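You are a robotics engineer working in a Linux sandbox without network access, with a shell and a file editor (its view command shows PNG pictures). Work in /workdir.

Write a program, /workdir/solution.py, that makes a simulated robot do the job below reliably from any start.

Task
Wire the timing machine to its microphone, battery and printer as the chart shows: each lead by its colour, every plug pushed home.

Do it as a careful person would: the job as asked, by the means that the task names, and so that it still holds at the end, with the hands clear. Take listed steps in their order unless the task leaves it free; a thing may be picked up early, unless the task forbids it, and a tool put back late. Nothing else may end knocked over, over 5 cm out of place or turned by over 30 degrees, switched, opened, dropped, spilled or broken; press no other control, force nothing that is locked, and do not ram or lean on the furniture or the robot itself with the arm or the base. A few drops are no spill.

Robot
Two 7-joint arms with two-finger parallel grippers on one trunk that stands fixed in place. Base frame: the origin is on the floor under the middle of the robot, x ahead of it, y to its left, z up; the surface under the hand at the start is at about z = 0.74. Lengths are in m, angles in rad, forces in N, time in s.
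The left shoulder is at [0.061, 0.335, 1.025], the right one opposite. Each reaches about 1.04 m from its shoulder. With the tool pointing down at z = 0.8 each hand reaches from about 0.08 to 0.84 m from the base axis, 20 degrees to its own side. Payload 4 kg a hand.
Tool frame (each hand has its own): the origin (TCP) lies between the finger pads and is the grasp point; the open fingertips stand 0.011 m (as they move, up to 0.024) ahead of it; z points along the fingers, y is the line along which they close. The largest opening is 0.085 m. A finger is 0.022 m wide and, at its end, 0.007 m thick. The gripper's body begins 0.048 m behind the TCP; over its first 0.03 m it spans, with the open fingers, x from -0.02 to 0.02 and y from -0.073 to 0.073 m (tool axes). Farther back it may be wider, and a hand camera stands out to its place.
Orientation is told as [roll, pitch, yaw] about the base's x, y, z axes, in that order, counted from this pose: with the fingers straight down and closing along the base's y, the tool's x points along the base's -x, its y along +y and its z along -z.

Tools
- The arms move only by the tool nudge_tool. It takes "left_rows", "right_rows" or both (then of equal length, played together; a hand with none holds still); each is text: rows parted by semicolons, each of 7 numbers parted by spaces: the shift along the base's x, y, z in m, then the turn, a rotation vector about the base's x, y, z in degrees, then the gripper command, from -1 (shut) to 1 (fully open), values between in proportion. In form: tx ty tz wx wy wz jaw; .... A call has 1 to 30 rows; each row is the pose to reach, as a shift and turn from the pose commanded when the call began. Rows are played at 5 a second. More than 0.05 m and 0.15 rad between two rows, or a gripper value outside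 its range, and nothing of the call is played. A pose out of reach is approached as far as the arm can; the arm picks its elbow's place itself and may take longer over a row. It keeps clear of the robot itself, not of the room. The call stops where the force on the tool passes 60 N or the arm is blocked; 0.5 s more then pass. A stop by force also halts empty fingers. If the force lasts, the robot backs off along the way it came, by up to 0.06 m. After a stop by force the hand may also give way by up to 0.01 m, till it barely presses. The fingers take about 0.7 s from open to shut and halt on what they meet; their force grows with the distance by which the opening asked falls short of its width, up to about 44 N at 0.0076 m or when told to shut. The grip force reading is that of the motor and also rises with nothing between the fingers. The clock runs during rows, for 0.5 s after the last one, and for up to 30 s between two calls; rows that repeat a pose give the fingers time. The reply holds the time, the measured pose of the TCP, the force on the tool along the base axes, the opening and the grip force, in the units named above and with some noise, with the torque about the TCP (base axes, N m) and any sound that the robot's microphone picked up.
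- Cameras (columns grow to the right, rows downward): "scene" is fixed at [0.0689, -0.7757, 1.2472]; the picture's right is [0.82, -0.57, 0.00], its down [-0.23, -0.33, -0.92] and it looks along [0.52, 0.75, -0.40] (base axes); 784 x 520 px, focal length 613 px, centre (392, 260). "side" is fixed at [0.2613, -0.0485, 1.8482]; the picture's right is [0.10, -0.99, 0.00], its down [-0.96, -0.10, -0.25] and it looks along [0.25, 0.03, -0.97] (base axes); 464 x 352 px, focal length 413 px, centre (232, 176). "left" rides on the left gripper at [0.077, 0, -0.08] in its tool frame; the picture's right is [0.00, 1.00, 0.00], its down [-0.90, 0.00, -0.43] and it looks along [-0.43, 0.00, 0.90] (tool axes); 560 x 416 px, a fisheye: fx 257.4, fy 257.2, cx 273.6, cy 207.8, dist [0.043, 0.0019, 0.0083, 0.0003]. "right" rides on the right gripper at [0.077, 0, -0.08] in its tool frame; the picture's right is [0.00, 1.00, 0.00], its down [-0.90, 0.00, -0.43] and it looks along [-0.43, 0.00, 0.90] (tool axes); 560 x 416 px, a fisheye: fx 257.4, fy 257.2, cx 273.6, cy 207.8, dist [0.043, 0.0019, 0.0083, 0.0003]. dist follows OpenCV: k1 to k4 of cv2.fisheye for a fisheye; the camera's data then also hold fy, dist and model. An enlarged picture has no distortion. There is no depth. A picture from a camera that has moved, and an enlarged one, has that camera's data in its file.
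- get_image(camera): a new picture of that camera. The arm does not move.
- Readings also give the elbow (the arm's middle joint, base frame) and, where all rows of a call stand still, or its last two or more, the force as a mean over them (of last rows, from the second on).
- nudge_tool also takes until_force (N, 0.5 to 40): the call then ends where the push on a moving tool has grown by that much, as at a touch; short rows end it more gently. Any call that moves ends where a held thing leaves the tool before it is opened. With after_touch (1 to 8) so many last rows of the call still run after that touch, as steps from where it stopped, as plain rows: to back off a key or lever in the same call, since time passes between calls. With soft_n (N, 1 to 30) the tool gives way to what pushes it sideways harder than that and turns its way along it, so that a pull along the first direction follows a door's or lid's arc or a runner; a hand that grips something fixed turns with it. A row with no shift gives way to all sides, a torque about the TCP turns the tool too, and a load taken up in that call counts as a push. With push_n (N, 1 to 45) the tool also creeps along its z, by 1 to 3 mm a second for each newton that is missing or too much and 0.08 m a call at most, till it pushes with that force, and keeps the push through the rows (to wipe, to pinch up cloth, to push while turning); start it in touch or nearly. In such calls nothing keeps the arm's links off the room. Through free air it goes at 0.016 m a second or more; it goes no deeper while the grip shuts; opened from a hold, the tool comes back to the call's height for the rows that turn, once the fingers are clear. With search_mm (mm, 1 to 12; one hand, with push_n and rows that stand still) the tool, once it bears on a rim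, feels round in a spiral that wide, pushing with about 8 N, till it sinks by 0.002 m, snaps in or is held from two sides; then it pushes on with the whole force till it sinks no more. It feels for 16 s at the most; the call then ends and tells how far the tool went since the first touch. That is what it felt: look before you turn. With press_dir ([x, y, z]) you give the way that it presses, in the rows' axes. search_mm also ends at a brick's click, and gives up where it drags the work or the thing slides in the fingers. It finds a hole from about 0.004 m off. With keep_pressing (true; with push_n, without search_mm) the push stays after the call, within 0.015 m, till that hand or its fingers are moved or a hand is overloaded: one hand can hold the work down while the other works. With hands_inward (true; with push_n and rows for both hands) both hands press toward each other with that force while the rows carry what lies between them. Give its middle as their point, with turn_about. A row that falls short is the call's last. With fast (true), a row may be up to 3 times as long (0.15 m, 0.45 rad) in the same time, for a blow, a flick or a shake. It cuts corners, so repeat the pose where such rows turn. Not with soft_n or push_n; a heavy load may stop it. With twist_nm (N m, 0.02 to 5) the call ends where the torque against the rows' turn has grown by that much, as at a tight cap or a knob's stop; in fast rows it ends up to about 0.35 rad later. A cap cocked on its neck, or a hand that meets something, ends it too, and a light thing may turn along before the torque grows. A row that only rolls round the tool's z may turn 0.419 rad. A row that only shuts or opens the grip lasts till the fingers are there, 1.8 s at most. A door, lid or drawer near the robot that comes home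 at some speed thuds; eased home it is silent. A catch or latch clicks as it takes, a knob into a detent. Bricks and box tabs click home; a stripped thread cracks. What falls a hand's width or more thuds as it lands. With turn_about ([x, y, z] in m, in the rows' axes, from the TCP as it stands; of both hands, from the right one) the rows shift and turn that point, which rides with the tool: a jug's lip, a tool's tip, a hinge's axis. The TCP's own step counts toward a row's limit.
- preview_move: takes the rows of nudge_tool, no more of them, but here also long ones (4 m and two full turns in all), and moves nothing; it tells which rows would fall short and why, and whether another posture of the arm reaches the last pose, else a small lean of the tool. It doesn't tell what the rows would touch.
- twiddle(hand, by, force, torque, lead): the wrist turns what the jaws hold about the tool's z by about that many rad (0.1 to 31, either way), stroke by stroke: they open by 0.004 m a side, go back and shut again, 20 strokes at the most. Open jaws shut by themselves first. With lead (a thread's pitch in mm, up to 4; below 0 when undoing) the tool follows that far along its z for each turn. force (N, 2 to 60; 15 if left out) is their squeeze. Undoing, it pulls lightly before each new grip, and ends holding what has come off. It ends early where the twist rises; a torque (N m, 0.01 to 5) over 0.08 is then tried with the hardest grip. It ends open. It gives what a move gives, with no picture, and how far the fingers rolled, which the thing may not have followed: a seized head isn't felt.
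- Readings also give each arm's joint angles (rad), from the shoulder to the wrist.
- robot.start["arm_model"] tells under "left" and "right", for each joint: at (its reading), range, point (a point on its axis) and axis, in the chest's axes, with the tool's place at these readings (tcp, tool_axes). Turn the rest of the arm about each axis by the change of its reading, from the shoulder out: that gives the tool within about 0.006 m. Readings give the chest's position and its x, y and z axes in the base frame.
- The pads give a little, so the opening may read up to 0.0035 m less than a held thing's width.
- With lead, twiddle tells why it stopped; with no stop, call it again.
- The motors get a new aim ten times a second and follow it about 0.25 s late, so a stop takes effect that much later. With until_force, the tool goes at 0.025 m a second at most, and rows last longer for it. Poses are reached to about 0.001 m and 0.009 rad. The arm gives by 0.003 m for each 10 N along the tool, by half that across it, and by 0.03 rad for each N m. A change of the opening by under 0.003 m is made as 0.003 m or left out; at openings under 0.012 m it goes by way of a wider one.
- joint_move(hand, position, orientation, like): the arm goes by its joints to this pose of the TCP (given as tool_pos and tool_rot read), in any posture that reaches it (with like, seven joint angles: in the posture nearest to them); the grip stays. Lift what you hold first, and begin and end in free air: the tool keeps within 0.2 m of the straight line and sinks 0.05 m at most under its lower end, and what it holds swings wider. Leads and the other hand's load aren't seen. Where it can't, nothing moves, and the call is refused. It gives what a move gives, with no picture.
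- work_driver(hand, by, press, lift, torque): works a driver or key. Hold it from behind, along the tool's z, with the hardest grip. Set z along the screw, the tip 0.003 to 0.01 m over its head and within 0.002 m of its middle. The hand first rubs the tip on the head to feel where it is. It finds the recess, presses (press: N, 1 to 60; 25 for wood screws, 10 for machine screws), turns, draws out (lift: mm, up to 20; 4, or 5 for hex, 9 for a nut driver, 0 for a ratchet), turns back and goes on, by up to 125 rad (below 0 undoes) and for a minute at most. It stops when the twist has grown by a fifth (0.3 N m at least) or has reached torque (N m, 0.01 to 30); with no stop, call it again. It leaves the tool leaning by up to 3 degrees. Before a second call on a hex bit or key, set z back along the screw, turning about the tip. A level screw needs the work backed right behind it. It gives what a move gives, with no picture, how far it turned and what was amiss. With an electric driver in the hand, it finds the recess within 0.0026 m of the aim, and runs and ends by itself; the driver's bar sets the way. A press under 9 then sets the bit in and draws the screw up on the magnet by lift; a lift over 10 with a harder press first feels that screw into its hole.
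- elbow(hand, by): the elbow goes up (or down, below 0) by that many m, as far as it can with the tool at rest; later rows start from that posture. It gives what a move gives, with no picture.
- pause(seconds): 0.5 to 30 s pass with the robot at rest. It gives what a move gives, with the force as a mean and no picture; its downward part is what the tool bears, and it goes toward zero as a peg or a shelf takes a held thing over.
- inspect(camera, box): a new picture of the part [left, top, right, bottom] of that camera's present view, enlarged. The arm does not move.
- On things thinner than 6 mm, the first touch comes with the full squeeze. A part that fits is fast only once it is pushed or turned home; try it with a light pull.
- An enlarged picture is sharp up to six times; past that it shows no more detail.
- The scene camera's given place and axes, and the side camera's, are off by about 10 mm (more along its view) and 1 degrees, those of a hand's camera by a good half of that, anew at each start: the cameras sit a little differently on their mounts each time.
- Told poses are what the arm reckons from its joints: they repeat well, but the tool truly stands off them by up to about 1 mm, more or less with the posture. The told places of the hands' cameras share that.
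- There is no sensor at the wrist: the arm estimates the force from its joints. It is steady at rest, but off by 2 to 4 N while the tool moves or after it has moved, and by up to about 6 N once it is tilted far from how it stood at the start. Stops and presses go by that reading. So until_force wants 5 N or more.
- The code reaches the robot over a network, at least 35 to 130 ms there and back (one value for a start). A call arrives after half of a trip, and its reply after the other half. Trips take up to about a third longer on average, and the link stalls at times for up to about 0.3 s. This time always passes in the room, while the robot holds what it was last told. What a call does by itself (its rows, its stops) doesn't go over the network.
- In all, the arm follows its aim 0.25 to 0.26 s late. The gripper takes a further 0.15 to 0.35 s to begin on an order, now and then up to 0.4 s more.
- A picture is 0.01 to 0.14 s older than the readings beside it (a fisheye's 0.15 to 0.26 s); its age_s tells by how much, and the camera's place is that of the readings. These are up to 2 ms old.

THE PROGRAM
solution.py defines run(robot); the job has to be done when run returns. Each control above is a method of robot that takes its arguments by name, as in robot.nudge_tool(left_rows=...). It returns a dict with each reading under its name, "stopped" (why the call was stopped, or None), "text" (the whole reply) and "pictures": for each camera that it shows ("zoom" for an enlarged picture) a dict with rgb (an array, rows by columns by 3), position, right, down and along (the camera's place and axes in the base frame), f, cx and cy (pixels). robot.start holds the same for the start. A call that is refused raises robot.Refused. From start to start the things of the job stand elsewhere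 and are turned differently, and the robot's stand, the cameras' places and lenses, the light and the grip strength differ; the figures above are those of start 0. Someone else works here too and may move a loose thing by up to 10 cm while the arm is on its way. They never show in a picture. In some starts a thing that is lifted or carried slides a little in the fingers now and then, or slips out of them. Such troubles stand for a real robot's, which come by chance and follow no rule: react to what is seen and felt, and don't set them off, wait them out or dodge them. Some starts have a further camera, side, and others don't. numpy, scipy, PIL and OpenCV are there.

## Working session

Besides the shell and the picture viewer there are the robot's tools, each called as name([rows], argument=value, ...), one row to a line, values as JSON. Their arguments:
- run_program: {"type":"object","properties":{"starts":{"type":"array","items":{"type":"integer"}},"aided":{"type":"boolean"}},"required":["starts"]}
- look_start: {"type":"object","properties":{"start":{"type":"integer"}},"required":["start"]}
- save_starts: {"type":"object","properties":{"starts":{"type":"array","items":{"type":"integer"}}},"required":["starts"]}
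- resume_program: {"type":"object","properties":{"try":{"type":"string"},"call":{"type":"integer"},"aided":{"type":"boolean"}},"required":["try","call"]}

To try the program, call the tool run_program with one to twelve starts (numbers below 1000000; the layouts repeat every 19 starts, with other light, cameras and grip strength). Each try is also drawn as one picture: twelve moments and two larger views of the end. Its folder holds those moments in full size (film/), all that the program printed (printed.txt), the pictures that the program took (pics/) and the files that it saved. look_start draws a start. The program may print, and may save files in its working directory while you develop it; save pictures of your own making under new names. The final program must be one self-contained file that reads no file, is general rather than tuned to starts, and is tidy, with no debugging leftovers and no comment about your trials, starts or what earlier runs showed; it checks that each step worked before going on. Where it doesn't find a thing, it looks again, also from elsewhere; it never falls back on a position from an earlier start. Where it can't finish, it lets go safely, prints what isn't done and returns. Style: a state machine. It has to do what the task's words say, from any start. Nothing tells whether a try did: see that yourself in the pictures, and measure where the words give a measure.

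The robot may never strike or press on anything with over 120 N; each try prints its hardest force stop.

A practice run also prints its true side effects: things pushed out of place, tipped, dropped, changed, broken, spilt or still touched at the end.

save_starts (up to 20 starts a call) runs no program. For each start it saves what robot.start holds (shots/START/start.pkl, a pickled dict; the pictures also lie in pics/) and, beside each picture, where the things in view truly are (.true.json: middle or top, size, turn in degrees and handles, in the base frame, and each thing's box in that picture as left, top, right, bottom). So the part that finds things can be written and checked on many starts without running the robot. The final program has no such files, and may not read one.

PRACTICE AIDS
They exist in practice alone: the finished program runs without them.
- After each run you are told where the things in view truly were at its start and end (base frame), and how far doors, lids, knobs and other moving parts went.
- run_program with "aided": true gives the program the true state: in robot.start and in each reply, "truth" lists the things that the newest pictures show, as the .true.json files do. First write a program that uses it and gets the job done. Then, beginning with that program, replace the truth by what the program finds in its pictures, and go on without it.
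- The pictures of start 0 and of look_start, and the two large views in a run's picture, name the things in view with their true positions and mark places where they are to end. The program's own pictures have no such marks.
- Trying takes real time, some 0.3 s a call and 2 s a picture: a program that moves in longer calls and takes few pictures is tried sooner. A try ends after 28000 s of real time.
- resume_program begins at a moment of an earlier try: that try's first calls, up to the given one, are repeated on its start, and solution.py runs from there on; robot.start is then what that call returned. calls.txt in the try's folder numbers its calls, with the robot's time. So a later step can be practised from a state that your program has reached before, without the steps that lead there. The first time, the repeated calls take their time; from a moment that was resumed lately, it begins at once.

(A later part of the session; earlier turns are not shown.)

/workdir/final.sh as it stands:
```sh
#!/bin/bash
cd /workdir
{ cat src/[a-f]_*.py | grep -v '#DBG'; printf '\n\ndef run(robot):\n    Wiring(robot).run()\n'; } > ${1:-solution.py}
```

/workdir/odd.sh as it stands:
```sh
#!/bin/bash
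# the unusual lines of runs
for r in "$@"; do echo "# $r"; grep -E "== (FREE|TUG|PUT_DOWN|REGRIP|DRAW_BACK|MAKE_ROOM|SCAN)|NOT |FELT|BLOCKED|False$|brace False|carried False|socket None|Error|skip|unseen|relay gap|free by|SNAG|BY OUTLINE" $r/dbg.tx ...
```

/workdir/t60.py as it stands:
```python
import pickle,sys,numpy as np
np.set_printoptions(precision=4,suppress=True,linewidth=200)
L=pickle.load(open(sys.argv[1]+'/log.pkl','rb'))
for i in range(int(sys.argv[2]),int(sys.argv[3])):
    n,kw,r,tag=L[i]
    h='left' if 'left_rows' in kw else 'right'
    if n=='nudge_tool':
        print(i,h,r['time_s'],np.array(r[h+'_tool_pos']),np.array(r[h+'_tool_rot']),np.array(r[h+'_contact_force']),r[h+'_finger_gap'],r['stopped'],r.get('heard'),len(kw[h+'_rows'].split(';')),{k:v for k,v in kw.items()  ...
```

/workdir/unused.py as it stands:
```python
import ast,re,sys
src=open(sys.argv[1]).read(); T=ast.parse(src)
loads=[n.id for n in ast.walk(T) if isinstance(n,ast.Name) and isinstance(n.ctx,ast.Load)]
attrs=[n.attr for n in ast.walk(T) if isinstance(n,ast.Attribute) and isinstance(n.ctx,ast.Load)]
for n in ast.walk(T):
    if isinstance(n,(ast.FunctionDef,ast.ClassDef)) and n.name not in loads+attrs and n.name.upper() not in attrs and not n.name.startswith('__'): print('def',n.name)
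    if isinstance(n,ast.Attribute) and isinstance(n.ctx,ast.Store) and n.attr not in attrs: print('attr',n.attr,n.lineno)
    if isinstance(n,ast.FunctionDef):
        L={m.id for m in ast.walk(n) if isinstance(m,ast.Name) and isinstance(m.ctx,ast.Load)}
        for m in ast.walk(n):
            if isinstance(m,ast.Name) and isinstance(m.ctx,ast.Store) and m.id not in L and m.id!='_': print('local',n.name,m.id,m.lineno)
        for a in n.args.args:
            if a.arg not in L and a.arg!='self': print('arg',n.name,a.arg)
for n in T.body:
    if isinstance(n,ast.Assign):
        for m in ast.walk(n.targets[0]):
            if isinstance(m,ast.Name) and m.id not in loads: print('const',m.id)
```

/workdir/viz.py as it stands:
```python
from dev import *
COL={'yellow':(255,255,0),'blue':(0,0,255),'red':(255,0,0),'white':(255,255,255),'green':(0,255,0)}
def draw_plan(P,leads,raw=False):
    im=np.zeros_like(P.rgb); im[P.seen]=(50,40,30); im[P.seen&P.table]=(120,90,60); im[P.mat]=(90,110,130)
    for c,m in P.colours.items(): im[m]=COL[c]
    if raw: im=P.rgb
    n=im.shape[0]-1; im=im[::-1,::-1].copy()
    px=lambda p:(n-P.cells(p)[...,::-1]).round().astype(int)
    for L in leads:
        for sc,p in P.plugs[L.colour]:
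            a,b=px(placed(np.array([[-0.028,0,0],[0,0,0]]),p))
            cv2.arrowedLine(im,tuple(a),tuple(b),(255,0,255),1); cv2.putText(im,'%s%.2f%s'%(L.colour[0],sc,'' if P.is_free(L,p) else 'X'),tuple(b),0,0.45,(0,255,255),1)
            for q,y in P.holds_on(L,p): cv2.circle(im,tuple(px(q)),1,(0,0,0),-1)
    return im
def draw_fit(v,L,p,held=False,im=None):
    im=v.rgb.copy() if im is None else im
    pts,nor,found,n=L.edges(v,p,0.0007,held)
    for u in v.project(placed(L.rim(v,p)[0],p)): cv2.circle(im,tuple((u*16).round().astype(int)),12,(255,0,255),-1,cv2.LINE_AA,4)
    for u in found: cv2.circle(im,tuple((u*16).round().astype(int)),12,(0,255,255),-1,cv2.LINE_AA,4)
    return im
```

```bash
cd /workdir && for s in 109 106 108 102; do ./odd.sh runs/032_start$s; done; grep -n -B8 -A14 "carried False" runs/032_start109/dbg.txt | cut -c1-260; python3 t60.py runs/032_start109 424 434; grep -c "carried False" runs/032_*/dbg.txt | tr '\n' ' '
```

```text
# runs/032_start109
68 == MAKE_ROOM None None None;87 == SCAN None None left;429 FELT right [0.53 0.199 0.821] [0.53 0.198 0.835] [-0.4 -1.2 -3.1];430 carried False 0. [-59.148 -68.705 39.816] [ 0.21 -0.56 -3.88];431 == SCAN blue 0 right;682 == REGRIP white 1 left;
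# runs/032_start106
25 skip (0.22, -25, 22, -20);66 == MAKE_ROOM None None None;85 == SCAN None None left;279 overhead [ 0.437 -0.137 0.745 0.234 0. ] 1.0000 False;550 == SCAN white 0 right;589 overhead [ 0.524 -0.174 0.745 -0.838 -0. ] 0.9167 False;589 == FREE green 0 left;590 free by left [ 0.478 -0.121 0.745] -0.8995 0.0000 0.0140 0.0000;596 relay gap 0.003;599 FELT left [ 0.45 -0.141 0.824] [ 0.429 -0.159 0.825] [ 1.7 -0.5 -0.8];600 FELT left [ 0.448 -0.144 0.824] [ 0.429 -0.159 0.825] [ 3.7 0.3 -1. ];604 == SCAN green 0 left;611 overhead [ 0.548 0.103 0.745 -0.94 0. ] 1.0000 False;611 == FREE red 0 left;611 == TUG red 0 left;614 free by left [0.441 0.154 0.745] 0.9087 0.0000 0.0140 0.0000;620 relay gap 0.002;680 overhead [ 0.51 -0.183 0.745 -0.595 -0. ] 0.8844 False;680 == FREE green 0 left;680 == TUG green 0 left;685 free by right [ 0.408 -0.107 0.745] 0.6195 0.0000 0.0140 0.0000;691 relay gap 0.003;692 FELT right [ 0.347 -0.155 0.774] [ 0.343 -0.154 0.773] [ 3.2 -1.7 2.9];710 overhead [ 0.491 -0.145 0.745 0.706 0. ] 0.7951 False;710 == FREE green 0 left;711 free by left [ 0.449 -0.18 0.745] 0.5838 0.0000 0.0140 0.0000;717 relay gap 0.002;796 == REGRIP white 1 left;
# runs/032_start108
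68 == SCAN None None None;411 socket None 0.6426;411 == PUT_DOWN blue 1 right;429 == FREE yellow 1 left;430 free by left [0.462 0.242 0.746] -1.2186 0.0000 0.0220 -0.2094;436 relay gap 0.013;617 overhead [ 0.578 -0.16 0.745 0.183 0. ] 0.6981 False;617 == FREE green 0 left;618 free by left [ 0.525 -0.169 0.745] 0.1564 0.0000 0.0140 0.0000;624 relay gap 0.003;
# runs/032_start102
25 skip (0.22, -25, 22, -20);66 == MAKE_ROOM None None None;85 == SCAN None None left;479 overhead [ 0.393 0.44 0.746 0.846 -0. ] 0.3333 False;598 overhead [0.391 0.436 0.746 0.959 0. ] 0.4645 False;598 == FREE yellow 0 right;601 free by left [0.383 0.425 0.746] 0.9595 0.0000 0.0220 0.0000;607 relay gap 0.013;
280-418 overhead [ 0.555  0.197  0.746 -0.026  0.001] 1.0000 True
281-419 stance right [34.  0.] 12
282-419 == GRASP blue 0 right
283-423 near [1.374 0.06  0.167] [0.054 0.818] 1.0000
284-426 descend [-0.528 -0.146  0.013] [ 0.42 -1.69 -0.2 ]
285-428 held 0.015 [ 0.802  0.054 -0.515] [-0.004 -0.31 ] 0.9625
286-428 == CARRY blue 0 right
287-429 FELT right [0.53  0.199 0.821] [0.53  0.198 0.835] [-0.4 -1.2 -3.1]
288:430 carried False 0. [-59.148 -68.705  39.816] [ 0.21 -0.56 -3.88]
289-431 == CHOOSE blue 0 right
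290-431 == SCAN blue 0 right
291-437 survey left [0.496 0.298] [('yellow', [0.564, 0.349, -0.628], 0.91, True, []), ('yellow', [0.513, 0.282, -0.628], 0.9, True, []), ('blue', [0.559, 0.195, -0.105], 0.89, True, []), ('blue', [0.553, 0.114, 0.0], 0.86, True, [])]
292-437 == CHOOSE blue 0 right
293-437 [(np.float64(4.3), 'yellow', 0), (np.float64(1.5), 'yellow', 1), (np.float64(3.5), 'blue', 0), (np.float64(0.5), 'blue', 1)]
294-437 == INSPECT blue 1 right
295-441 locate timing machine 0 [ 0.627  0.093  0.072 -0.   ] [ 0.124 -1.922  6.091 -0.016]
296-443 survey right [0.549 0.114] [('yellow', [0.564, 0.349, -0.628], 0.91, True, []), ('yellow', [0.513, 0.282, -0.628], 0.9, True, []), ('blue', [0.554, 0.114, 0.0], 0.96, True, []), ('blue', [0.559, 0.194, -0.105], 0.89, True, [])]
297-444 overhead [ 0.553  0.113  0.746 -0.018  0.   ] 1.0000 True
298-445 stance right [20.  0.] 12
299-445 == GRASP blue 1 right
300-449 near [ 1.39   0.425 -0.602] [-0.052  1.108] 1.0000
301-452 descend [-0.293  0.579 -0.004] [-0.3 -1.6  0. ]
302-454 held 0.015 [ 0.369  0.107 -0.512] [ 0.009 -0.51 ] 0.8841
424 right 716.7 [0.5304 0.1988 0.7923] [ 0.004 -0.606 -0.035] [-0.6 -2.  -1.7] 0.0229 None None 3 {}
425 right 718.6 [0.5309 0.1978 0.773 ] [ 0.003 -0.606 -0.026] [-1.  -1.5 -1. ] 0.0229 None None 7 {'until_force': 9}
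426 right 720.6 [0.5299 0.198  0.7667] [-0.004 -0.613 -0.023] [ 0.6 -1.7 -0.2] 0.0229 None None 7 {'until_force': 7}
427 right 722.3 [0.5298 0.1981 0.7669] [-0.004 -0.613 -0.023] [ 0.4 -1.5 -0.1] 0.0148 None None 3 {}
429 right 725.0 [0.5304 0.1987 0.8213] [-0.002 -0.613 -0.025] [-0.4 -1.2 -3.1] 0.0 stopped in row 5 (right hand): the held thing left the tool; the commanded pose is now the measured one None 8 {'until_force': 7}
430 right 726.5 [0.5302 0.198  0.8343] [-0.004 -0.613 -0.023] [ 0.3 -0.4 -4. ] 0.0 None None 4 {'until_force': 7}
431 right 728.0 [0.5301 0.1979 0.8348] [-0.004 -0.613 -0.023] [-0.2 -1.6 -4.6] 0.0229 None None 3 {}
432 right 732.4 [0.5295 0.1976 0.9301] [-0.004 -0.613 -0.023] [-0.4 -0.9 -2.5] 0.0229 None None 7 {'until_force': 6}
433 right 734.1 [0.5295 0.1978 0.9296] [-0.002 -0.613 -0.023] [ 0.3 -0.4 -2.5] 0.0847 None None 1 {}
runs/032_start100/dbg.txt:0 runs/032_start101/dbg.txt:0 runs/032_start102/dbg.txt:0 runs/032_start103/dbg.txt:0 runs/032_start104/dbg.txt:0 runs/032_start105/dbg.txt:0 runs/032_start106/dbg.txt:0 runs/032_start107/dbg.txt:0 runs/032_start108/dbg.txt:0 runs/032_start109/dbg.txt:1 runs/032_start110/dbg.txt:0 runs/032_start98/dbg.txt:0 
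```

```bash
cd /workdir && rm -rf src_v9 && cp -r src src_v9 && ./final.sh && cp solution.py final_v9.py && python3 -c "import solution" && python3 unused.py solution.py; echo "long lines:"; awk 'length>120{print FILENAME": "FNR}' solution.py; echo "leftovers:"; grep -n -i "dbg\|pickle\|open(\|_tb\|truth\|trial\|debug\|todo" solution.py; echo "comments:"; grep -n "#" solution.py; echo "prints:"; grep -n "print(" solution.py; wc -l solution.py; python3 -m pyflakes solution.py 2>&1 | head; tail -15 solution.py
```

```text
long lines:
leftovers:
964:    def is_open(self, pose, opening):
1451:            if slack > spare and self.bench.is_open(grip, lead.opening):
1707:        while not self.bench.is_open(lead.grip(np.array([*plug[:2], TABLE, *plug[3:]]), self.stance.tilt), 0.1):
1721:        if self.bench.is_open((hand.tcp, hand.axes), WIDE_OPENING):
1785:            if hand.slack(*poses) > 0 and all(bench.is_open(pose, opening) for pose in poses):
comments:
97:# ---------------------------------------------------------------- the devices
109:# The solid blocks of each device: from and to which depth, half width and height.
114:# Bare strips of each top that can be pressed on: from and to where across, depth and height.
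287:            # Light may fall into a hole, so its brightness is left free.
352:# ---------------------------------------------------------------- the leads
667:# ---------------------------------------------------------------- the hands
790:        # A stretched arm counts as blocked if the push builds up fully within the call, so the rest comes after it.
885:# ---------------------------------------------------------------- the bench
890:# Where to look for the devices from: y, then x, height over the table, yaw and tilt in degrees.
895:# Views that tell a camera's mount: distance from the front, then bearing, tilt and roll in degrees.
1202:# ---------------------------------------------------------------- the job
1210:# Where the tip is tried in turn: millimetres to the left of the hole's middle and above it.
1467:            # A plug whose colour does not tell in this view may still be known by its whole outline.
prints:
79:    def footprint(self, point):
281:        spread = np.hypot(blur, 0.8 * view.footprint(self.point(across, height, pose)))
414:        marks = np.arange(0, run[-1], 0.0006 / view.footprint(pose[:3]))
419:        clear = [cv2.pointPolygonTest(sleeve, (float(u), float(v)), True) * view.footprint(pose[:3]) < -0.0007
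429:        step = 0.0001 / view.footprint(pose[:3])
454:                return ((view.project(placed(points, p)) - found) * normals).sum(1) * view.footprint(prior[:3])
1300:            print(f"Stopped: {self.problem}.")
1303:        print("Not done: " + "; ".join(left) + "." if left else "All ten plugs are home.")
1851 solution.py
python3.13: No module named pyflakes
                for self.lead, self.end in ends:
                    if self.needs_press(hand):
                        return State.REGRIP
        self.scans = 0
        return State.CHOOSE if len(self.home) < count else State.FINISH

    def finish(self):
        """Take the hands clear."""
        for hand in self.bench.hands:
            hand.park()
        return State.DONE


def run(robot):
    Wiring(robot).run()
```

run_program(starts=[111,112,113,114,115,116,117,118,119,120,121,122])

```text
start 111: the program ran to its end; ended at 1116 s after 647 calls; force stops 0; side effects: none; picture: runs/033_start111/film.png
truly, at the start (base frame, m): yellow lead middle [0.491, 0.249, 0.743]; yellow plug middle [0.556, 0.345, 0.746], turned -55.0 degrees; yellow plug middle [0.604, 0.276, 0.746], turned -55.0 degrees; blue lead middle [0.472, 0.174, 0.744]; blue plug middle [0.58, 0.209, 0.747], turned -94.0 degrees; blue plug middle [0.575, 0.125, 0.746], turned -93.0 degrees; red lead middle [0.488, 0.015, 0.743]; red plug middle [0.597, 0.042, 0.746], turned -98.0 degrees; red plug middle [0.585, -0.041, 0.746], turned -98.0 degrees; white lead middle [0.487, -0.024, 0.744]; white plug middle [0.594, 0.008, 0.745], turned -96.0 degrees; white plug middle [0.586, -0.076, 0.745], turned -96.0 degrees; green lead middle [0.426, -0.184, 0.743]; green plug middle [0.527, -0.135, 0.746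], turned -86.0 degrees; green plug middle [0.533, -0.219, 0.746], turned -86.0 degrees; timing machine middle [0.709, 0.086, 0.811], turned -93.0 degrees
truly, at the end (base frame, m): yellow lead middle [0.553, 0.227, 0.764]; yellow plug middle [0.659, 0.301, 0.78], turned -76.0 degrees; yellow plug middle [0.654, 0.164, 0.78], turned -93.0 degrees; blue lead middle [0.553, 0.183, 0.761]; blue plug middle [0.664, 0.249, 0.78], turned -76.0 degrees; blue plug middle [0.643, 0.115, 0.78], turned -94.0 degrees; red lead middle [0.551, -0.008, 0.761]; red plug middle [0.639, 0.065, 0.78], turned -93.0 degrees; red plug middle [0.661, -0.073, 0.78], turned -90.0 degrees; white lead middle [0.581, -0.104, 0.768]; white plug middle [0.636, 0.015, 0.78], turned -92.0 degrees; white plug middle [0.694, -0.218, 0.78], turned -108.0 degrees; green lead middle [0.572, -0.192, 0.76]; green plug middle [0.661, -0.125, 0.78], turned -89.0 degrees; green plug middle [0.679, -0.268, 0.78], turned -108.0 degrees; microphone stand middle [0.724, 0.291, 0.797], turned -76.0 degrees
All ten plugs are home.

start 112: the program ran to its end; ended at 1203 s after 686 calls; force stops 0; side effects: none; picture: runs/033_start112/film.png
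truly, at the start (base frame, m): yellow lead middle [0.37, 0.229, 0.743]; yellow plug middle [0.432, 0.323, 0.746], turned -51.0 degrees; yellow plug middle [0.485, 0.258, 0.746], turned -51.0 degrees; blue lead middle [0.311, 0.142, 0.743]; blue plug middle [0.414, 0.19, 0.746], turned -80.0 degrees; blue plug middle [0.418, 0.118, 0.746], turned -83.0 degrees; red lead middle [0.345, 0.044, 0.743]; red plug middle [0.455, 0.064, 0.746], turned -100.0 degrees; red plug middle [0.438, -0.018, 0.746], turned -100.0 degrees; white lead middle [0.283, -0.144, 0.742]; white plug middle [0.368, -0.072, 0.745], turned -72.0 degrees; white plug middle [0.394, -0.152, 0.745], turned -72.0 degrees; green lead middle [0.334, -0.252, 0.743]; green plug middle [0.438, -0.208, 0.746], turned -89.0 degrees; green plug middle [0.439, -0.292, 0.746], turned -89.0 degrees; battery pack middle [0.561, -0.094, 0.775], turned -86.0 degrees
truly, at the end (base frame, m): yellow lead middle [0.447, 0.276, 0.772]; yellow plug middle [0.564, 0.314, 0.78], turned -100.0 degrees; yellow plug middle [0.512, 0.173, 0.78], turned -93.0 degrees; blue lead middle [0.427, 0.212, 0.761]; blue plug middle [0.547, 0.265, 0.78], turned -100.0 degrees; blue plug middle [0.501, 0.123, 0.78], turned -93.0 degrees; red lead middle [0.394, 0.001, 0.76]; red plug middle [0.497, 0.073, 0.78], turned -93.0 degrees; red plug middle [0.487, -0.073, 0.78], turned -86.0 degrees; white lead middle [0.439, -0.101, 0.77]; white plug middle [0.493, 0.023, 0.78], turned -92.0 degrees; white plug middle [0.552, -0.211, 0.78], turned -94.0 degrees; green lead middle [0.424, -0.21, 0.76]; green plug middle [0.491, -0.125, 0.78], turned -85.0 degrees; green plug middle [0.549, -0.263, 0.78], turned -94.0 degrees; microphone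 stand middle [0.619, 0.278, 0.797], turned -100.0 degrees
All ten plugs are home.

start 113: the program ran to its end; ended at 1290 s after 713 calls; force stops 0; side effects: none; picture: runs/033_start113/film.png
truly, at the start (base frame, m): yellow lead middle [0.338, 0.336, 0.743]; yellow plug middle [0.446, 0.38, 0.746], turned -89.0 degrees; yellow plug middle [0.447, 0.296, 0.746], turned -89.0 degrees; blue lead middle [0.36, 0.16, 0.743]; blue plug middle [0.459, 0.218, 0.746], turned -81.0 degrees; blue plug middle [0.471, 0.135, 0.746], turned -81.0 degrees; red lead middle [0.378, 0.062, 0.743]; red plug middle [0.484, 0.1, 0.746], turned -92.0 degrees; red plug middle [0.481, 0.016, 0.746], turned -92.0 degrees; white lead middle [0.394, -0.052, 0.743]; white plug middle [0.505, -0.033, 0.745], turned -103.0 degrees; white plug middle [0.487, -0.115, 0.745], turned -103.0 degrees; green lead middle [0.309, -0.117, 0.742]; green plug middle [0.418, -0.142, 0.746], turned -125.0 degrees; green plug middle [0.37, -0.211, 0.746], turned -125.0 degrees; battery pack middle [0.619, -0.048, 0.775], turned -86.0 degrees
truly, at the end (base frame, m): yellow lead middle [0.519, 0.299, 0.763]; yellow plug middle [0.637, 0.365, 0.78], turned -94.0 degrees; yellow plug middle [0.595, 0.213, 0.78], turned -84.0 degrees; blue lead middle [0.51, 0.245, 0.76]; blue plug middle [0.625, 0.313, 0.78], turned -93.0 degrees; blue plug middle [0.591, 0.163, 0.78], turned -86.0 degrees; red lead middle [0.472, 0.049, 0.76]; red plug middle [0.594, 0.112, 0.779], turned -84.0 degrees; red plug middle [0.543, -0.027, 0.78], turned -86.0 degrees; white lead middle [0.491, -0.051, 0.771]; white plug middle [0.599, 0.062, 0.78], turned -84.0 degrees; white plug middle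 [0.551, -0.174, 0.78], turned -87.0 degrees; green lead middle [0.453, -0.158, 0.76]; green plug middle [0.547, -0.08, 0.78], turned -85.0 degrees; green plug middle [0.555, -0.225, 0.78], turned -87.0 degrees; black seal ring middle [0.61, -0.651, 0.758], turned -90.0 degrees
All ten plugs are home.

start 114: the program ran to its end; ended at 1258 s after 721 calls; force stops 0; side effects: none; picture: runs/033_start114/film.png
truly, at the start (base frame, m): yellow lead middle [0.413, 0.277, 0.743]; yellow plug middle [0.523, 0.315, 0.746], turned -92.0 degrees; yellow plug middle [0.52, 0.231, 0.746], turned -92.0 degrees; blue lead middle [0.414, 0.135, 0.743]; blue plug middle [0.526, 0.153, 0.746], turned -103.0 degrees; blue plug middle [0.508, 0.071, 0.746], turned -103.0 degrees; red lead middle [0.422, -0.05, 0.743]; red plug middle [0.511, 0.018, 0.746], turned -74.0 degrees; red plug middle [0.533, -0.063, 0.746], turned -74.0 degrees; white lead middle [0.43, -0.166, 0.743]; white plug middle [0.536, -0.13, 0.745], turned -93.0 degrees; white plug middle [0.532, -0.213, 0.745], turned -93.0 degrees; green lead middle [0.357, -0.309, 0.742]; green plug middle [0.452, -0.248, 0.746], turned -80.0 degrees; green plug middle [0.467, -0.331, 0.746], turned -80.0 degrees; battery pack middle [0.714, -0.153, 0.775], turned -84.0 degrees
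truly, at the end (base frame, m): yellow lead middle [0.527, 0.188, 0.764]; yellow plug middle [0.63, 0.262, 0.78], turned -93.0 degrees; yellow plug middle [0.628, 0.115, 0.78], turned -87.0 degrees; blue lead middle [0.521, 0.137, 0.761]; blue plug middle [0.619, 0.21, 0.78], turned -92.0 degrees; blue plug middle [0.622, 0.065, 0.78], turned -88.0 degrees; red lead middle [0.533, -0.068, 0.76]; red plug middle [0.623, 0.014, 0.78], turned -87.0 degrees; red plug middle [0.638, -0.134, 0.779], turned -85.0 degrees; white lead middle [0.55, -0.151, 0.764]; white plug middle [0.625, -0.036, 0.78], turned -87.0 degrees; white plug middle [0.649, -0.265, 0.78], turned -101.0 degrees; green lead middle [0.542, -0.25, 0.761]; green plug middle [0.644, -0.186, 0.78], turned -84.0 degrees; green plug middle [0.64, -0.317, 0.78], turned -101.0 degrees; strip printer middle [0.718, -0.305, 0.787], turned -101.0 degrees
All ten plugs are home.

start 115: the program ran to its end; ended at 1177 s after 703 calls; force stops 0; side effects: none; picture: runs/033_start115/film.png
truly, at the start (base frame, m): yellow lead middle [0.324, 0.349, 0.743]; yellow plug middle [0.44, 0.363, 0.746], turned -104.0 degrees; yellow plug middle [0.419, 0.282, 0.746], turned -104.0 degrees; blue lead middle [0.407, 0.191, 0.743]; blue plug middle [0.506, 0.247, 0.746], turned -82.0 degrees; blue plug middle [0.517, 0.163, 0.746], turned -82.0 degrees; red lead middle [0.397, 0.037, 0.743]; red plug middle [0.494, 0.095, 0.746], turned -81.0 degrees; red plug middle [0.507, 0.012, 0.746], turned -81.0 degrees; white lead middle [0.337, -0.112, 0.744]; white plug middle [0.411, -0.028, 0.745], turned -63.0 degrees; white plug middle [0.448, -0.103, 0.745], turned -65.0 degrees; green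 lead middle [0.395, -0.181, 0.743]; green plug middle [0.506, -0.176, 0.746], turned -110.0 degrees; green plug middle [0.479, -0.256, 0.746], turned -110.0 degrees; microphone stand middle [0.615, 0.337, 0.797], turned -92.0 degrees
truly, at the end (base frame, m): yellow lead middle [0.46, 0.288, 0.765]; yellow plug middle [0.556, 0.365, 0.78], turned -92.0 degrees; yellow plug middle [0.568, 0.222, 0.78], turned -85.0 degrees; blue lead middle [0.455, 0.236, 0.76]; blue plug middle [0.545, 0.314, 0.78], turned -91.0 degrees; blue plug middle [0.564, 0.172, 0.78], turned -86.0 degrees; red lead middle [0.472, 0.05, 0.76]; red plug middle [0.567, 0.121, 0.78], turned -84.0 degrees; red plug middle [0.576, -0.013, 0.78], turned -92.0 degrees; white lead middle [0.482, -0.046, 0.763]; white plug middle [0.572, 0.071, 0.78], turned -84.0 degrees; white plug middle [0.562, -0.165, 0.779], turned -91.0 degrees; green lead middle [0.471, -0.137, 0.761]; green plug middle [0.575, -0.065, 0.78], turned -91.0 degrees; green plug middle [0.563, -0.217, 0.78], turned -90.0 degrees; microphone stand middle [0.615, 0.337, 0.797], turned -92.0 degrees
All ten plugs are home.

start 116: the program ran to its end; ended at 1156 s after 689 calls; force stops 0; side effects: none; picture: runs/033_start116/film.png
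truly, at the start (base frame, m): yellow lead middle [0.265, 0.433, 0.743]; yellow plug middle [0.378, 0.461, 0.746], turned -98.0 degrees; yellow plug middle [0.367, 0.377, 0.746], turned -98.0 degrees; blue lead middle [0.27, 0.236, 0.743]; blue plug middle [0.375, 0.279, 0.746], turned -90.0 degrees; blue plug middle [0.376, 0.195, 0.746], turned -90.0 degrees; red lead middle [0.292, 0.126, 0.744]; red plug middle [0.402, 0.152, 0.746], turned -98.0 degrees; red plug middle [0.39, 0.069, 0.746], turned -98.0 degrees; white lead middle [0.273, 0.076, 0.743]; white plug middle [0.38, 0.111, 0.745], turned -94.0 degrees; white plug middle [0.374, 0.027, 0.745], turned -94.0 degrees; green lead middle [0.26, -0.133, 0.743]; green plug middle [0.364, -0.091, 0.746], turned -90.0 degrees; green plug middle [0.364, -0.175, 0.746], turned -90.0 degrees; battery pack middle [0.55, -0.004, 0.775], turned -95.0 degrees
truly, at the end (base frame, m): yellow lead middle [0.383, 0.335, 0.764]; yellow plug middle [0.49, 0.4, 0.78], turned -93.0 degrees; yellow plug middle [0.481, 0.263, 0.78], turned -89.0 degrees; blue lead middle [0.375, 0.283, 0.761]; blue plug middle [0.479, 0.348, 0.78], turned -92.0 degrees; blue plug middle [0.473, 0.213, 0.78], turned -90.0 degrees; red lead middle [0.376, 0.096, 0.761]; red plug middle [0.472, 0.163, 0.78], turned -89.0 degrees; red plug middle [0.479, 0.029, 0.78], turned -95.0 degrees; white lead middle [0.378, 0.005, 0.763]; white plug middle [0.472, 0.112, 0.78], turned -88.0 degrees; white plug middle [0.457, -0.12, 0.78], turned -105.0 degrees; green lead middle [0.363, -0.079, 0.76]; green plug middle [0.474, -0.023, 0.78], turned -95.0 degrees; green plug middle [0.444, -0.17, 0.78], turned -105.0 degrees; microphone stand middle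 [0.549, 0.371, 0.797], turned -93.0 degrees
All ten plugs are home.

start 117: the program ran to its end; ended at 1135 s after 660 calls; force stops 0; side effects: none; picture: runs/033_start117/film.png
truly, at the start (base frame, m): yellow lead middle [0.353, 0.326, 0.743]; yellow plug middle [0.469, 0.333, 0.747], turned -108.0 degrees; yellow plug middle [0.443, 0.253, 0.746], turned -108.0 degrees; blue lead middle [0.446, 0.342, 0.743]; blue plug middle [0.558, 0.361, 0.746], turned -102.0 degrees; blue plug middle [0.54, 0.279, 0.746], turned -102.0 degrees; red lead middle [0.446, 0.085, 0.744]; red plug middle [0.536, 0.151, 0.746], turned -78.0 degrees; red plug middle [0.557, 0.07, 0.746], turned -76.0 degrees; white lead middle [0.435, 0.061, 0.743]; white plug middle [0.537, 0.115, 0.745], turned -81.0 degrees; white plug middle [0.539, 0.031, 0.745], turned -84.0 degrees; green lead middle [0.444, -0.131, 0.743]; green plug middle [0.548, -0.088, 0.746], turned -89.0 degrees; green plug middle [0.549, -0.172, 0.746], turned -89.0 degrees; strip printer middle [0.667, -0.138, 0.787], turned -96.0 degrees
truly, at the end (base frame, m): yellow lead middle [0.523, 0.349, 0.764]; yellow plug middle [0.617, 0.419, 0.78], turned -88.0 degrees; yellow plug middle [0.634, 0.276, 0.78], turned -91.0 degrees; blue lead middle [0.517, 0.293, 0.76]; blue plug middle [0.61, 0.367, 0.78], turned -87.0 degrees; blue plug middle [0.624, 0.226, 0.78], turned -92.0 degrees; red lead middle [0.517, 0.105, 0.761]; red plug middle [0.621, 0.176, 0.78], turned -91.0 degrees; red plug middle [0.609, 0.028, 0.78], turned -89.0 degrees; white lead middle [0.521, 0.018, 0.764]; white plug middle [0.62, 0.126, 0.78], turned -89.0 degrees; white plug middle [0.595, -0.105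, 0.78], turned -97.0 degrees; green lead middle [0.501, -0.082, 0.76]; green plug middle [0.61, -0.024, 0.78], turned -89.0 degrees; green plug middle [0.59, -0.157, 0.78], turned -96.0 degrees; microphone stand middle [0.678, 0.395, 0.797], turned -88.0 degrees
All ten plugs are home.

start 118: the program ran to its end; ended at 1088 s after 639 calls; force stops 0; side effects: none; picture: runs/033_start118/film.png
truly, at the start (base frame, m): yellow lead middle [0.382, 0.347, 0.743]; yellow plug middle [0.488, 0.396, 0.746], turned -86.0 degrees; yellow plug middle [0.493, 0.312, 0.746], turned -86.0 degrees; blue lead middle [0.406, 0.212, 0.743]; blue plug middle [0.512, 0.253, 0.746], turned -90.0 degrees; blue plug middle [0.512, 0.169, 0.746], turned -90.0 degrees; red lead middle [0.337, 0.167, 0.744]; red plug middle [0.445, 0.198, 0.746], turned -95.0 degrees; red plug middle [0.437, 0.114, 0.746], turned -96.0 degrees; white lead middle [0.403, -0.101, 0.743]; white plug middle [0.476, -0.076, 0.745], turned -63.0 degrees; white plug middle [0.514, -0.151, 0.745], turned -63.0 degrees; green lead middle [0.309, -0.139, 0.742]; green plug middle [0.421, -0.134, 0.746], turned -110.0 degrees; green plug middle [0.393, -0.213, 0.746], turned -110.0 degrees; timing machine middle [0.611, 0.137, 0.811], turned -91.0 degrees
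truly, at the end (base frame, m): yellow lead middle [0.454, 0.285, 0.764]; yellow plug middle [0.559, 0.356, 0.78], turned -87.0 degrees; yellow plug middle [0.555, 0.214, 0.78], turned -91.0 degrees; blue lead middle [0.448, 0.235, 0.761]; blue plug middle [0.553, 0.304, 0.78], turned -87.0 degrees; blue plug middle [0.545, 0.164, 0.78], turned -92.0 degrees; red lead middle [0.448, 0.047, 0.76]; red plug middle [0.542, 0.114, 0.78], turned -91.0 degrees; red plug middle [0.553, -0.015, 0.78], turned -90.0 degrees; white lead middle [0.472, -0.043, 0.766]; white plug middle [0.541, 0.064, 0.78], turned -91.0 degrees; white plug middle [0.559, -0.168, 0.78], turned -83.0 degrees; green lead middle [0.463, -0.15, 0.76]; green plug middle [0.553, -0.067, 0.78], turned -90.0 degrees; green plug middle [0.567, -0.22, 0.78], turned -82.0 degrees; microphone stand middle [0.621, 0.333, 0.797], turned -87.0 degrees
All ten plugs are home.

start 119: the program ran to its end; ended at 1080 s after 642 calls; force stops 0; side effects: none; picture: runs/033_start119/film.png
truly, at the start (base frame, m): yellow lead middle [0.43, 0.382, 0.743]; yellow plug middle [0.546, 0.383, 0.746], turned -111.0 degrees; yellow plug middle [0.516, 0.304, 0.747], turned -111.0 degrees; blue lead middle [0.486, 0.287, 0.743]; blue plug middle [0.594, 0.325, 0.746], turned -92.0 degrees; blue plug middle [0.59, 0.241, 0.746], turned -92.0 degrees; red lead middle [0.402, 0.186, 0.743]; red plug middle [0.511, 0.213, 0.746], turned -98.0 degrees; red plug middle [0.5, 0.129, 0.746], turned -98.0 degrees; white lead middle [0.405, -0.005, 0.743]; white plug middle [0.499, 0.055, 0.745], turned -80.0 degrees; white plug middle [0.514, -0.027, 0.745], turned -80.0 degrees; green lead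 middle [0.483, -0.309, 0.743]; green plug middle [0.547, -0.216, 0.746], turned -57.0 degrees; green plug middle [0.593, -0.286, 0.746], turned -57.0 degrees; battery pack middle [0.681, -0.053, 0.775], turned -92.0 degrees
truly, at the end (base frame, m): yellow lead middle [0.54, 0.278, 0.764]; yellow plug middle [0.64, 0.346, 0.78], turned -87.0 degrees; yellow plug middle [0.649, 0.212, 0.78], turned -94.0 degrees; blue lead middle [0.534, 0.23, 0.76]; blue plug middle [0.634, 0.293, 0.78], turned -87.0 degrees; blue plug middle [0.636, 0.163, 0.78], turned -95.0 degrees; red lead middle [0.521, 0.054, 0.761]; red plug middle [0.631, 0.113, 0.78], turned -94.0 degrees; red plug middle [0.608, -0.024, 0.78], turned -93.0 degrees; white lead middle [0.54, -0.054, 0.762]; white plug middle [0.626, 0.063, 0.78], turned -92.0 degrees; white plug middle [0.619, -0.172, 0.78], turned -87.0 degrees; green lead middle [0.517, -0.155, 0.761]; green plug middle [0.605, -0.076, 0.78], turned -92.0 degrees; green plug middle [0.624, -0.224, 0.78], turned -86.0 degrees; black seal ring middle [0.66, -0.651, 0.758], turned -90.0 degrees
All ten plugs are home.

start 120: the program ran to its end; ended at 1134 s after 682 calls; force stops 0; side effects: none; picture: runs/033_start120/film.png
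truly, at the start (base frame, m): yellow lead middle [0.312, 0.16, 0.743]; yellow plug middle [0.403, 0.233, 0.746], turned -73.0 degrees; yellow plug middle [0.427, 0.152, 0.746], turned -73.0 degrees; blue lead middle [0.383, 0.022, 0.743]; blue plug middle [0.475, 0.09, 0.746], turned -75.0 degrees; blue plug middle [0.496, 0.009, 0.746], turned -75.0 degrees; red lead middle [0.37, -0.048, 0.748]; red plug middle [0.482, -0.036, 0.746], turned -110.0 degrees; red plug middle [0.454, -0.115, 0.746], turned -110.0 degrees; white lead middle [0.263, -0.061, 0.742]; white plug middle [0.371, -0.092, 0.745], turned -128.0 degrees; white plug middle [0.319, -0.158, 0.745], turned -128.0 degrees; green lead middle [0.343, -0.412, 0.743]; green plug middle [0.398, -0.314, 0.746], turned -51.0 degrees; green plug middle [0.45, -0.38, 0.746], turned -51.0 degrees; microphone stand middle [0.587, 0.187, 0.797], turned -88.0 degrees
truly, at the end (base frame, m): yellow lead middle [0.446, 0.134, 0.764]; yellow plug middle [0.526, 0.211, 0.78], turned -88.0 degrees; yellow plug middle [0.569, 0.071, 0.78], turned -99.0 degrees; blue lead middle [0.438, 0.08, 0.76]; blue plug middle [0.519, 0.159, 0.78], turned -88.0 degrees; blue plug middle [0.554, 0.022, 0.78], turned -98.0 degrees; red lead middle [0.434, -0.089, 0.763]; red plug middle [0.544, -0.027, 0.78], turned -98.0 degrees; red plug middle [0.516, -0.167, 0.78], turned -97.0 degrees; white lead middle [0.453, -0.193, 0.771]; white plug middle [0.537, -0.077, 0.78], turned -97.0 degrees; white plug middle [0.536, -0.316, 0.78], turned -90.0 degrees; green lead middle [0.427, -0.296, 0.761]; green plug middle [0.511, -0.219, 0.78], turned -96.0 degrees; green plug middle [0.537, -0.368, 0.78], turned -89.0 degrees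; strip printer middle [0.611, -0.341, 0.787], turned -89.0 degrees
All ten plugs are home.

start 121: the program ran to its end; ended at 1143 s after 674 calls; force stops 0; side effects: none; picture: runs/033_start121/film.png
truly, at the start (base frame, m): yellow lead middle [0.32, 0.332, 0.743]; yellow plug middle [0.383, 0.429, 0.746], turned -55.0 degrees; yellow plug middle [0.432, 0.36, 0.746], turned -54.0 degrees; blue lead middle [0.317, 0.217, 0.743]; blue plug middle [0.398, 0.297, 0.746], turned -67.0 degrees; blue plug middle [0.431, 0.22, 0.746], turned -67.0 degrees; red lead middle [0.318, 0.116, 0.743]; red plug middle [0.422, 0.158, 0.746], turned -90.0 degrees; red plug middle [0.422, 0.074, 0.746], turned -90.0 degrees; white lead middle [0.386, 0.043, 0.744]; white plug middle [0.49, 0.07, 0.745], turned -94.0 degrees; white plug middle [0.484, -0.013, 0.745], turned -94.0 degrees; green lead middle [0.25, -0.073, 0.742]; green plug middle [0.346, -0.016, 0.746], turned -82.0 degrees; green plug middle [0.359, -0.099, 0.746], turned -82.0 degrees; microphone stand middle [0.571, 0.385, 0.797], turned -80.0 degrees
truly, at the end (base frame, m): yellow lead middle [0.394, 0.334, 0.765]; yellow plug middle [0.498, 0.41, 0.78], turned -80.0 degrees; yellow plug middle [0.498, 0.272, 0.78], turned -89.0 degrees; blue lead middle [0.394, 0.285, 0.761]; blue plug middle [0.498, 0.358, 0.78], turned -79.0 degrees; blue plug middle [0.491, 0.222, 0.78], turned -89.0 degrees; red lead middle [0.415, 0.093, 0.761]; red plug middle [0.49, 0.172, 0.78], turned -88.0 degrees; red plug middle [0.534, 0.031, 0.78], turned -96.0 degrees; white lead middle [0.434, 0.0, 0.766]; white plug middle [0.491, 0.121, 0.78], turned -87.0 degrees; white plug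 middle [0.546, -0.109, 0.78], turned -94.0 degrees; green lead middle [0.437, -0.091, 0.765]; green plug middle [0.529, -0.02, 0.78], turned -96.0 degrees; green plug middle [0.543, -0.161, 0.78], turned -93.0 degrees; microphone stand middle [0.561, 0.396, 0.797], turned -80.0 degrees
All ten plugs are home.

start 122: the program ran to its end; ended at 1127 s after 692 calls; force stops 0; side effects: none; picture: runs/033_start122/film.png
truly, at the start (base frame, m): yellow lead middle [0.346, 0.166, 0.743]; yellow plug middle [0.45, 0.216, 0.746], turned -86.0 degrees; yellow plug middle [0.457, 0.132, 0.746], turned -86.0 degrees; blue lead middle [0.325, 0.03, 0.743]; blue plug middle [0.431, 0.071, 0.746], turned -90.0 degrees; blue plug middle [0.43, -0.013, 0.746], turned -90.0 degrees; red lead middle [0.333, -0.137, 0.743]; red plug middle [0.413, -0.058, 0.746], turned -67.0 degrees; red plug middle [0.445, -0.135, 0.746], turned -67.0 degrees; white lead middle [0.342, -0.253, 0.746]; white plug middle [0.439, -0.2, 0.745], turned -85.0 degrees; white plug middle [0.447, -0.283, 0.745], turned -85.0 degrees; green lead middle [0.231, -0.268, 0.74]; green plug middle [0.328, -0.213, 0.746], turned -83.0 degrees; green plug middle [0.339, -0.296, 0.746], turned -83.0 degrees; timing machine middle [0.58, -0.001, 0.811], turned -93.0 degrees
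truly, at the end (base frame, m): yellow lead middle [0.419, 0.137, 0.761]; yellow plug middle [0.519, 0.207, 0.78], turned -82.0 degrees; yellow plug middle [0.525, 0.076, 0.78], turned -93.0 degrees; blue lead middle [0.414, 0.088, 0.761]; blue plug middle [0.518, 0.155, 0.78], turned -82.0 degrees; blue plug middle [0.514, 0.027, 0.78], turned -92.0 degrees; red lead middle [0.413, -0.096, 0.76]; red plug middle [0.51, -0.023, 0.78], turned -92.0 degrees; red plug middle [0.511, -0.171, 0.78], turned -91.0 degrees; white lead middle [0.436, -0.19, 0.766]; white plug middle [0.508, -0.073, 0.78], turned -91.0 degrees; white plug middle [0.537, -0.304, 0.78], turned -95.0 degrees; green lead middle [0.423, -0.292, 0.761]; green plug middle [0.511, -0.223, 0.78], turned -90.0 degrees; green plug middle [0.533, -0.355, 0.78], turned -96.0 degrees; strip printer middle [0.609, -0.336, 0.787], turned -94.0 degrees
All ten plugs are home.
```

```bash
cd /workdir && cmp solution.py final_v9.py && cmp solution.py runs/033_start122/solution.py && echo same; ls runs/033_start112 runs/033_start112/film; ls runs/033_start112/pics | wc -l; ls runs/033_start112/pics | tail -12; cat runs/033_start112/printed.txt; awk '{print $4}' runs/033_start112/calls.txt | sort | uniq -c; awk 'NF>4' runs/033_*/calls.txt | head; cat t54.py | head -30
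```

```text
same
runs/033_start112:
calls.txt
film
film.png
pics
printed.txt
solution.py

runs/033_start112/film:
00_0s.png
01_46s.png
02_82s.png
03_140s.png
04_213s.png
05_296s.png
06_411s.png
07_567s.png
08_738s.png
09_917s.png
10_1072s.png
11_1203s.png
258
736_zoom.json
736_zoom.png
737_zoom.json
737_zoom.png
738_zoom.json
738_zoom.png
740_zoom.json
740_zoom.png
741_zoom.json
741_zoom.png
742_zoom.json
742_zoom.png
All ten plugs are home.
    125 inspect
     30 joint_move
    484 nudge_tool
     10 pause
     37 preview_move
from viz import *
import json
def pic(run,i):
    j=json.load(open(f'{run}/pics/{i:03d}_zoom.json')); j['rgb']=cv2.imread(f'{run}/pics/{i:03d}_zoom.png')[...,::-1].copy()
    v=View(j,np.zeros(3),np.eye(3),np.zeros(6)); v.eye=np.array(j['position']); v.frame=np.array([j['right'],j['down'],j['along']]); return v
if __name__=='__main__':
    run='runs/022_start63'; L=make_leads(); v=pic(run,506)
    mt=np.median(tint_of(v.rgb[20:80,300:500]).reshape(-1,2),0)
    P=Plan(v,[0.48,0.085],0.16,mt,L,[]); l=L[1]; print(P.plugs['blue'])
    pose=[p for s,p in P.plugs['blue'] if p[0]<0.53][0]
    p,share=l.fit(pic(run,507),pose,np.array([0.003,0.003,0.0002,0.2,0.002])); print(p,share,P.is_free(l,p),P.is_covered(l,p))
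    g=patch(middle_of(p),p[3],(-0.012,0.012),(-0.02,0.02))
    print(P.at(P.colours['yellow'],g).sum(1).round())
    sheet([draw_fit(pic(run,507),l,p),pic(run,512).rgb,pic(run,517).rgb,draw_plan(P,L)],4,'v/a.png')
```

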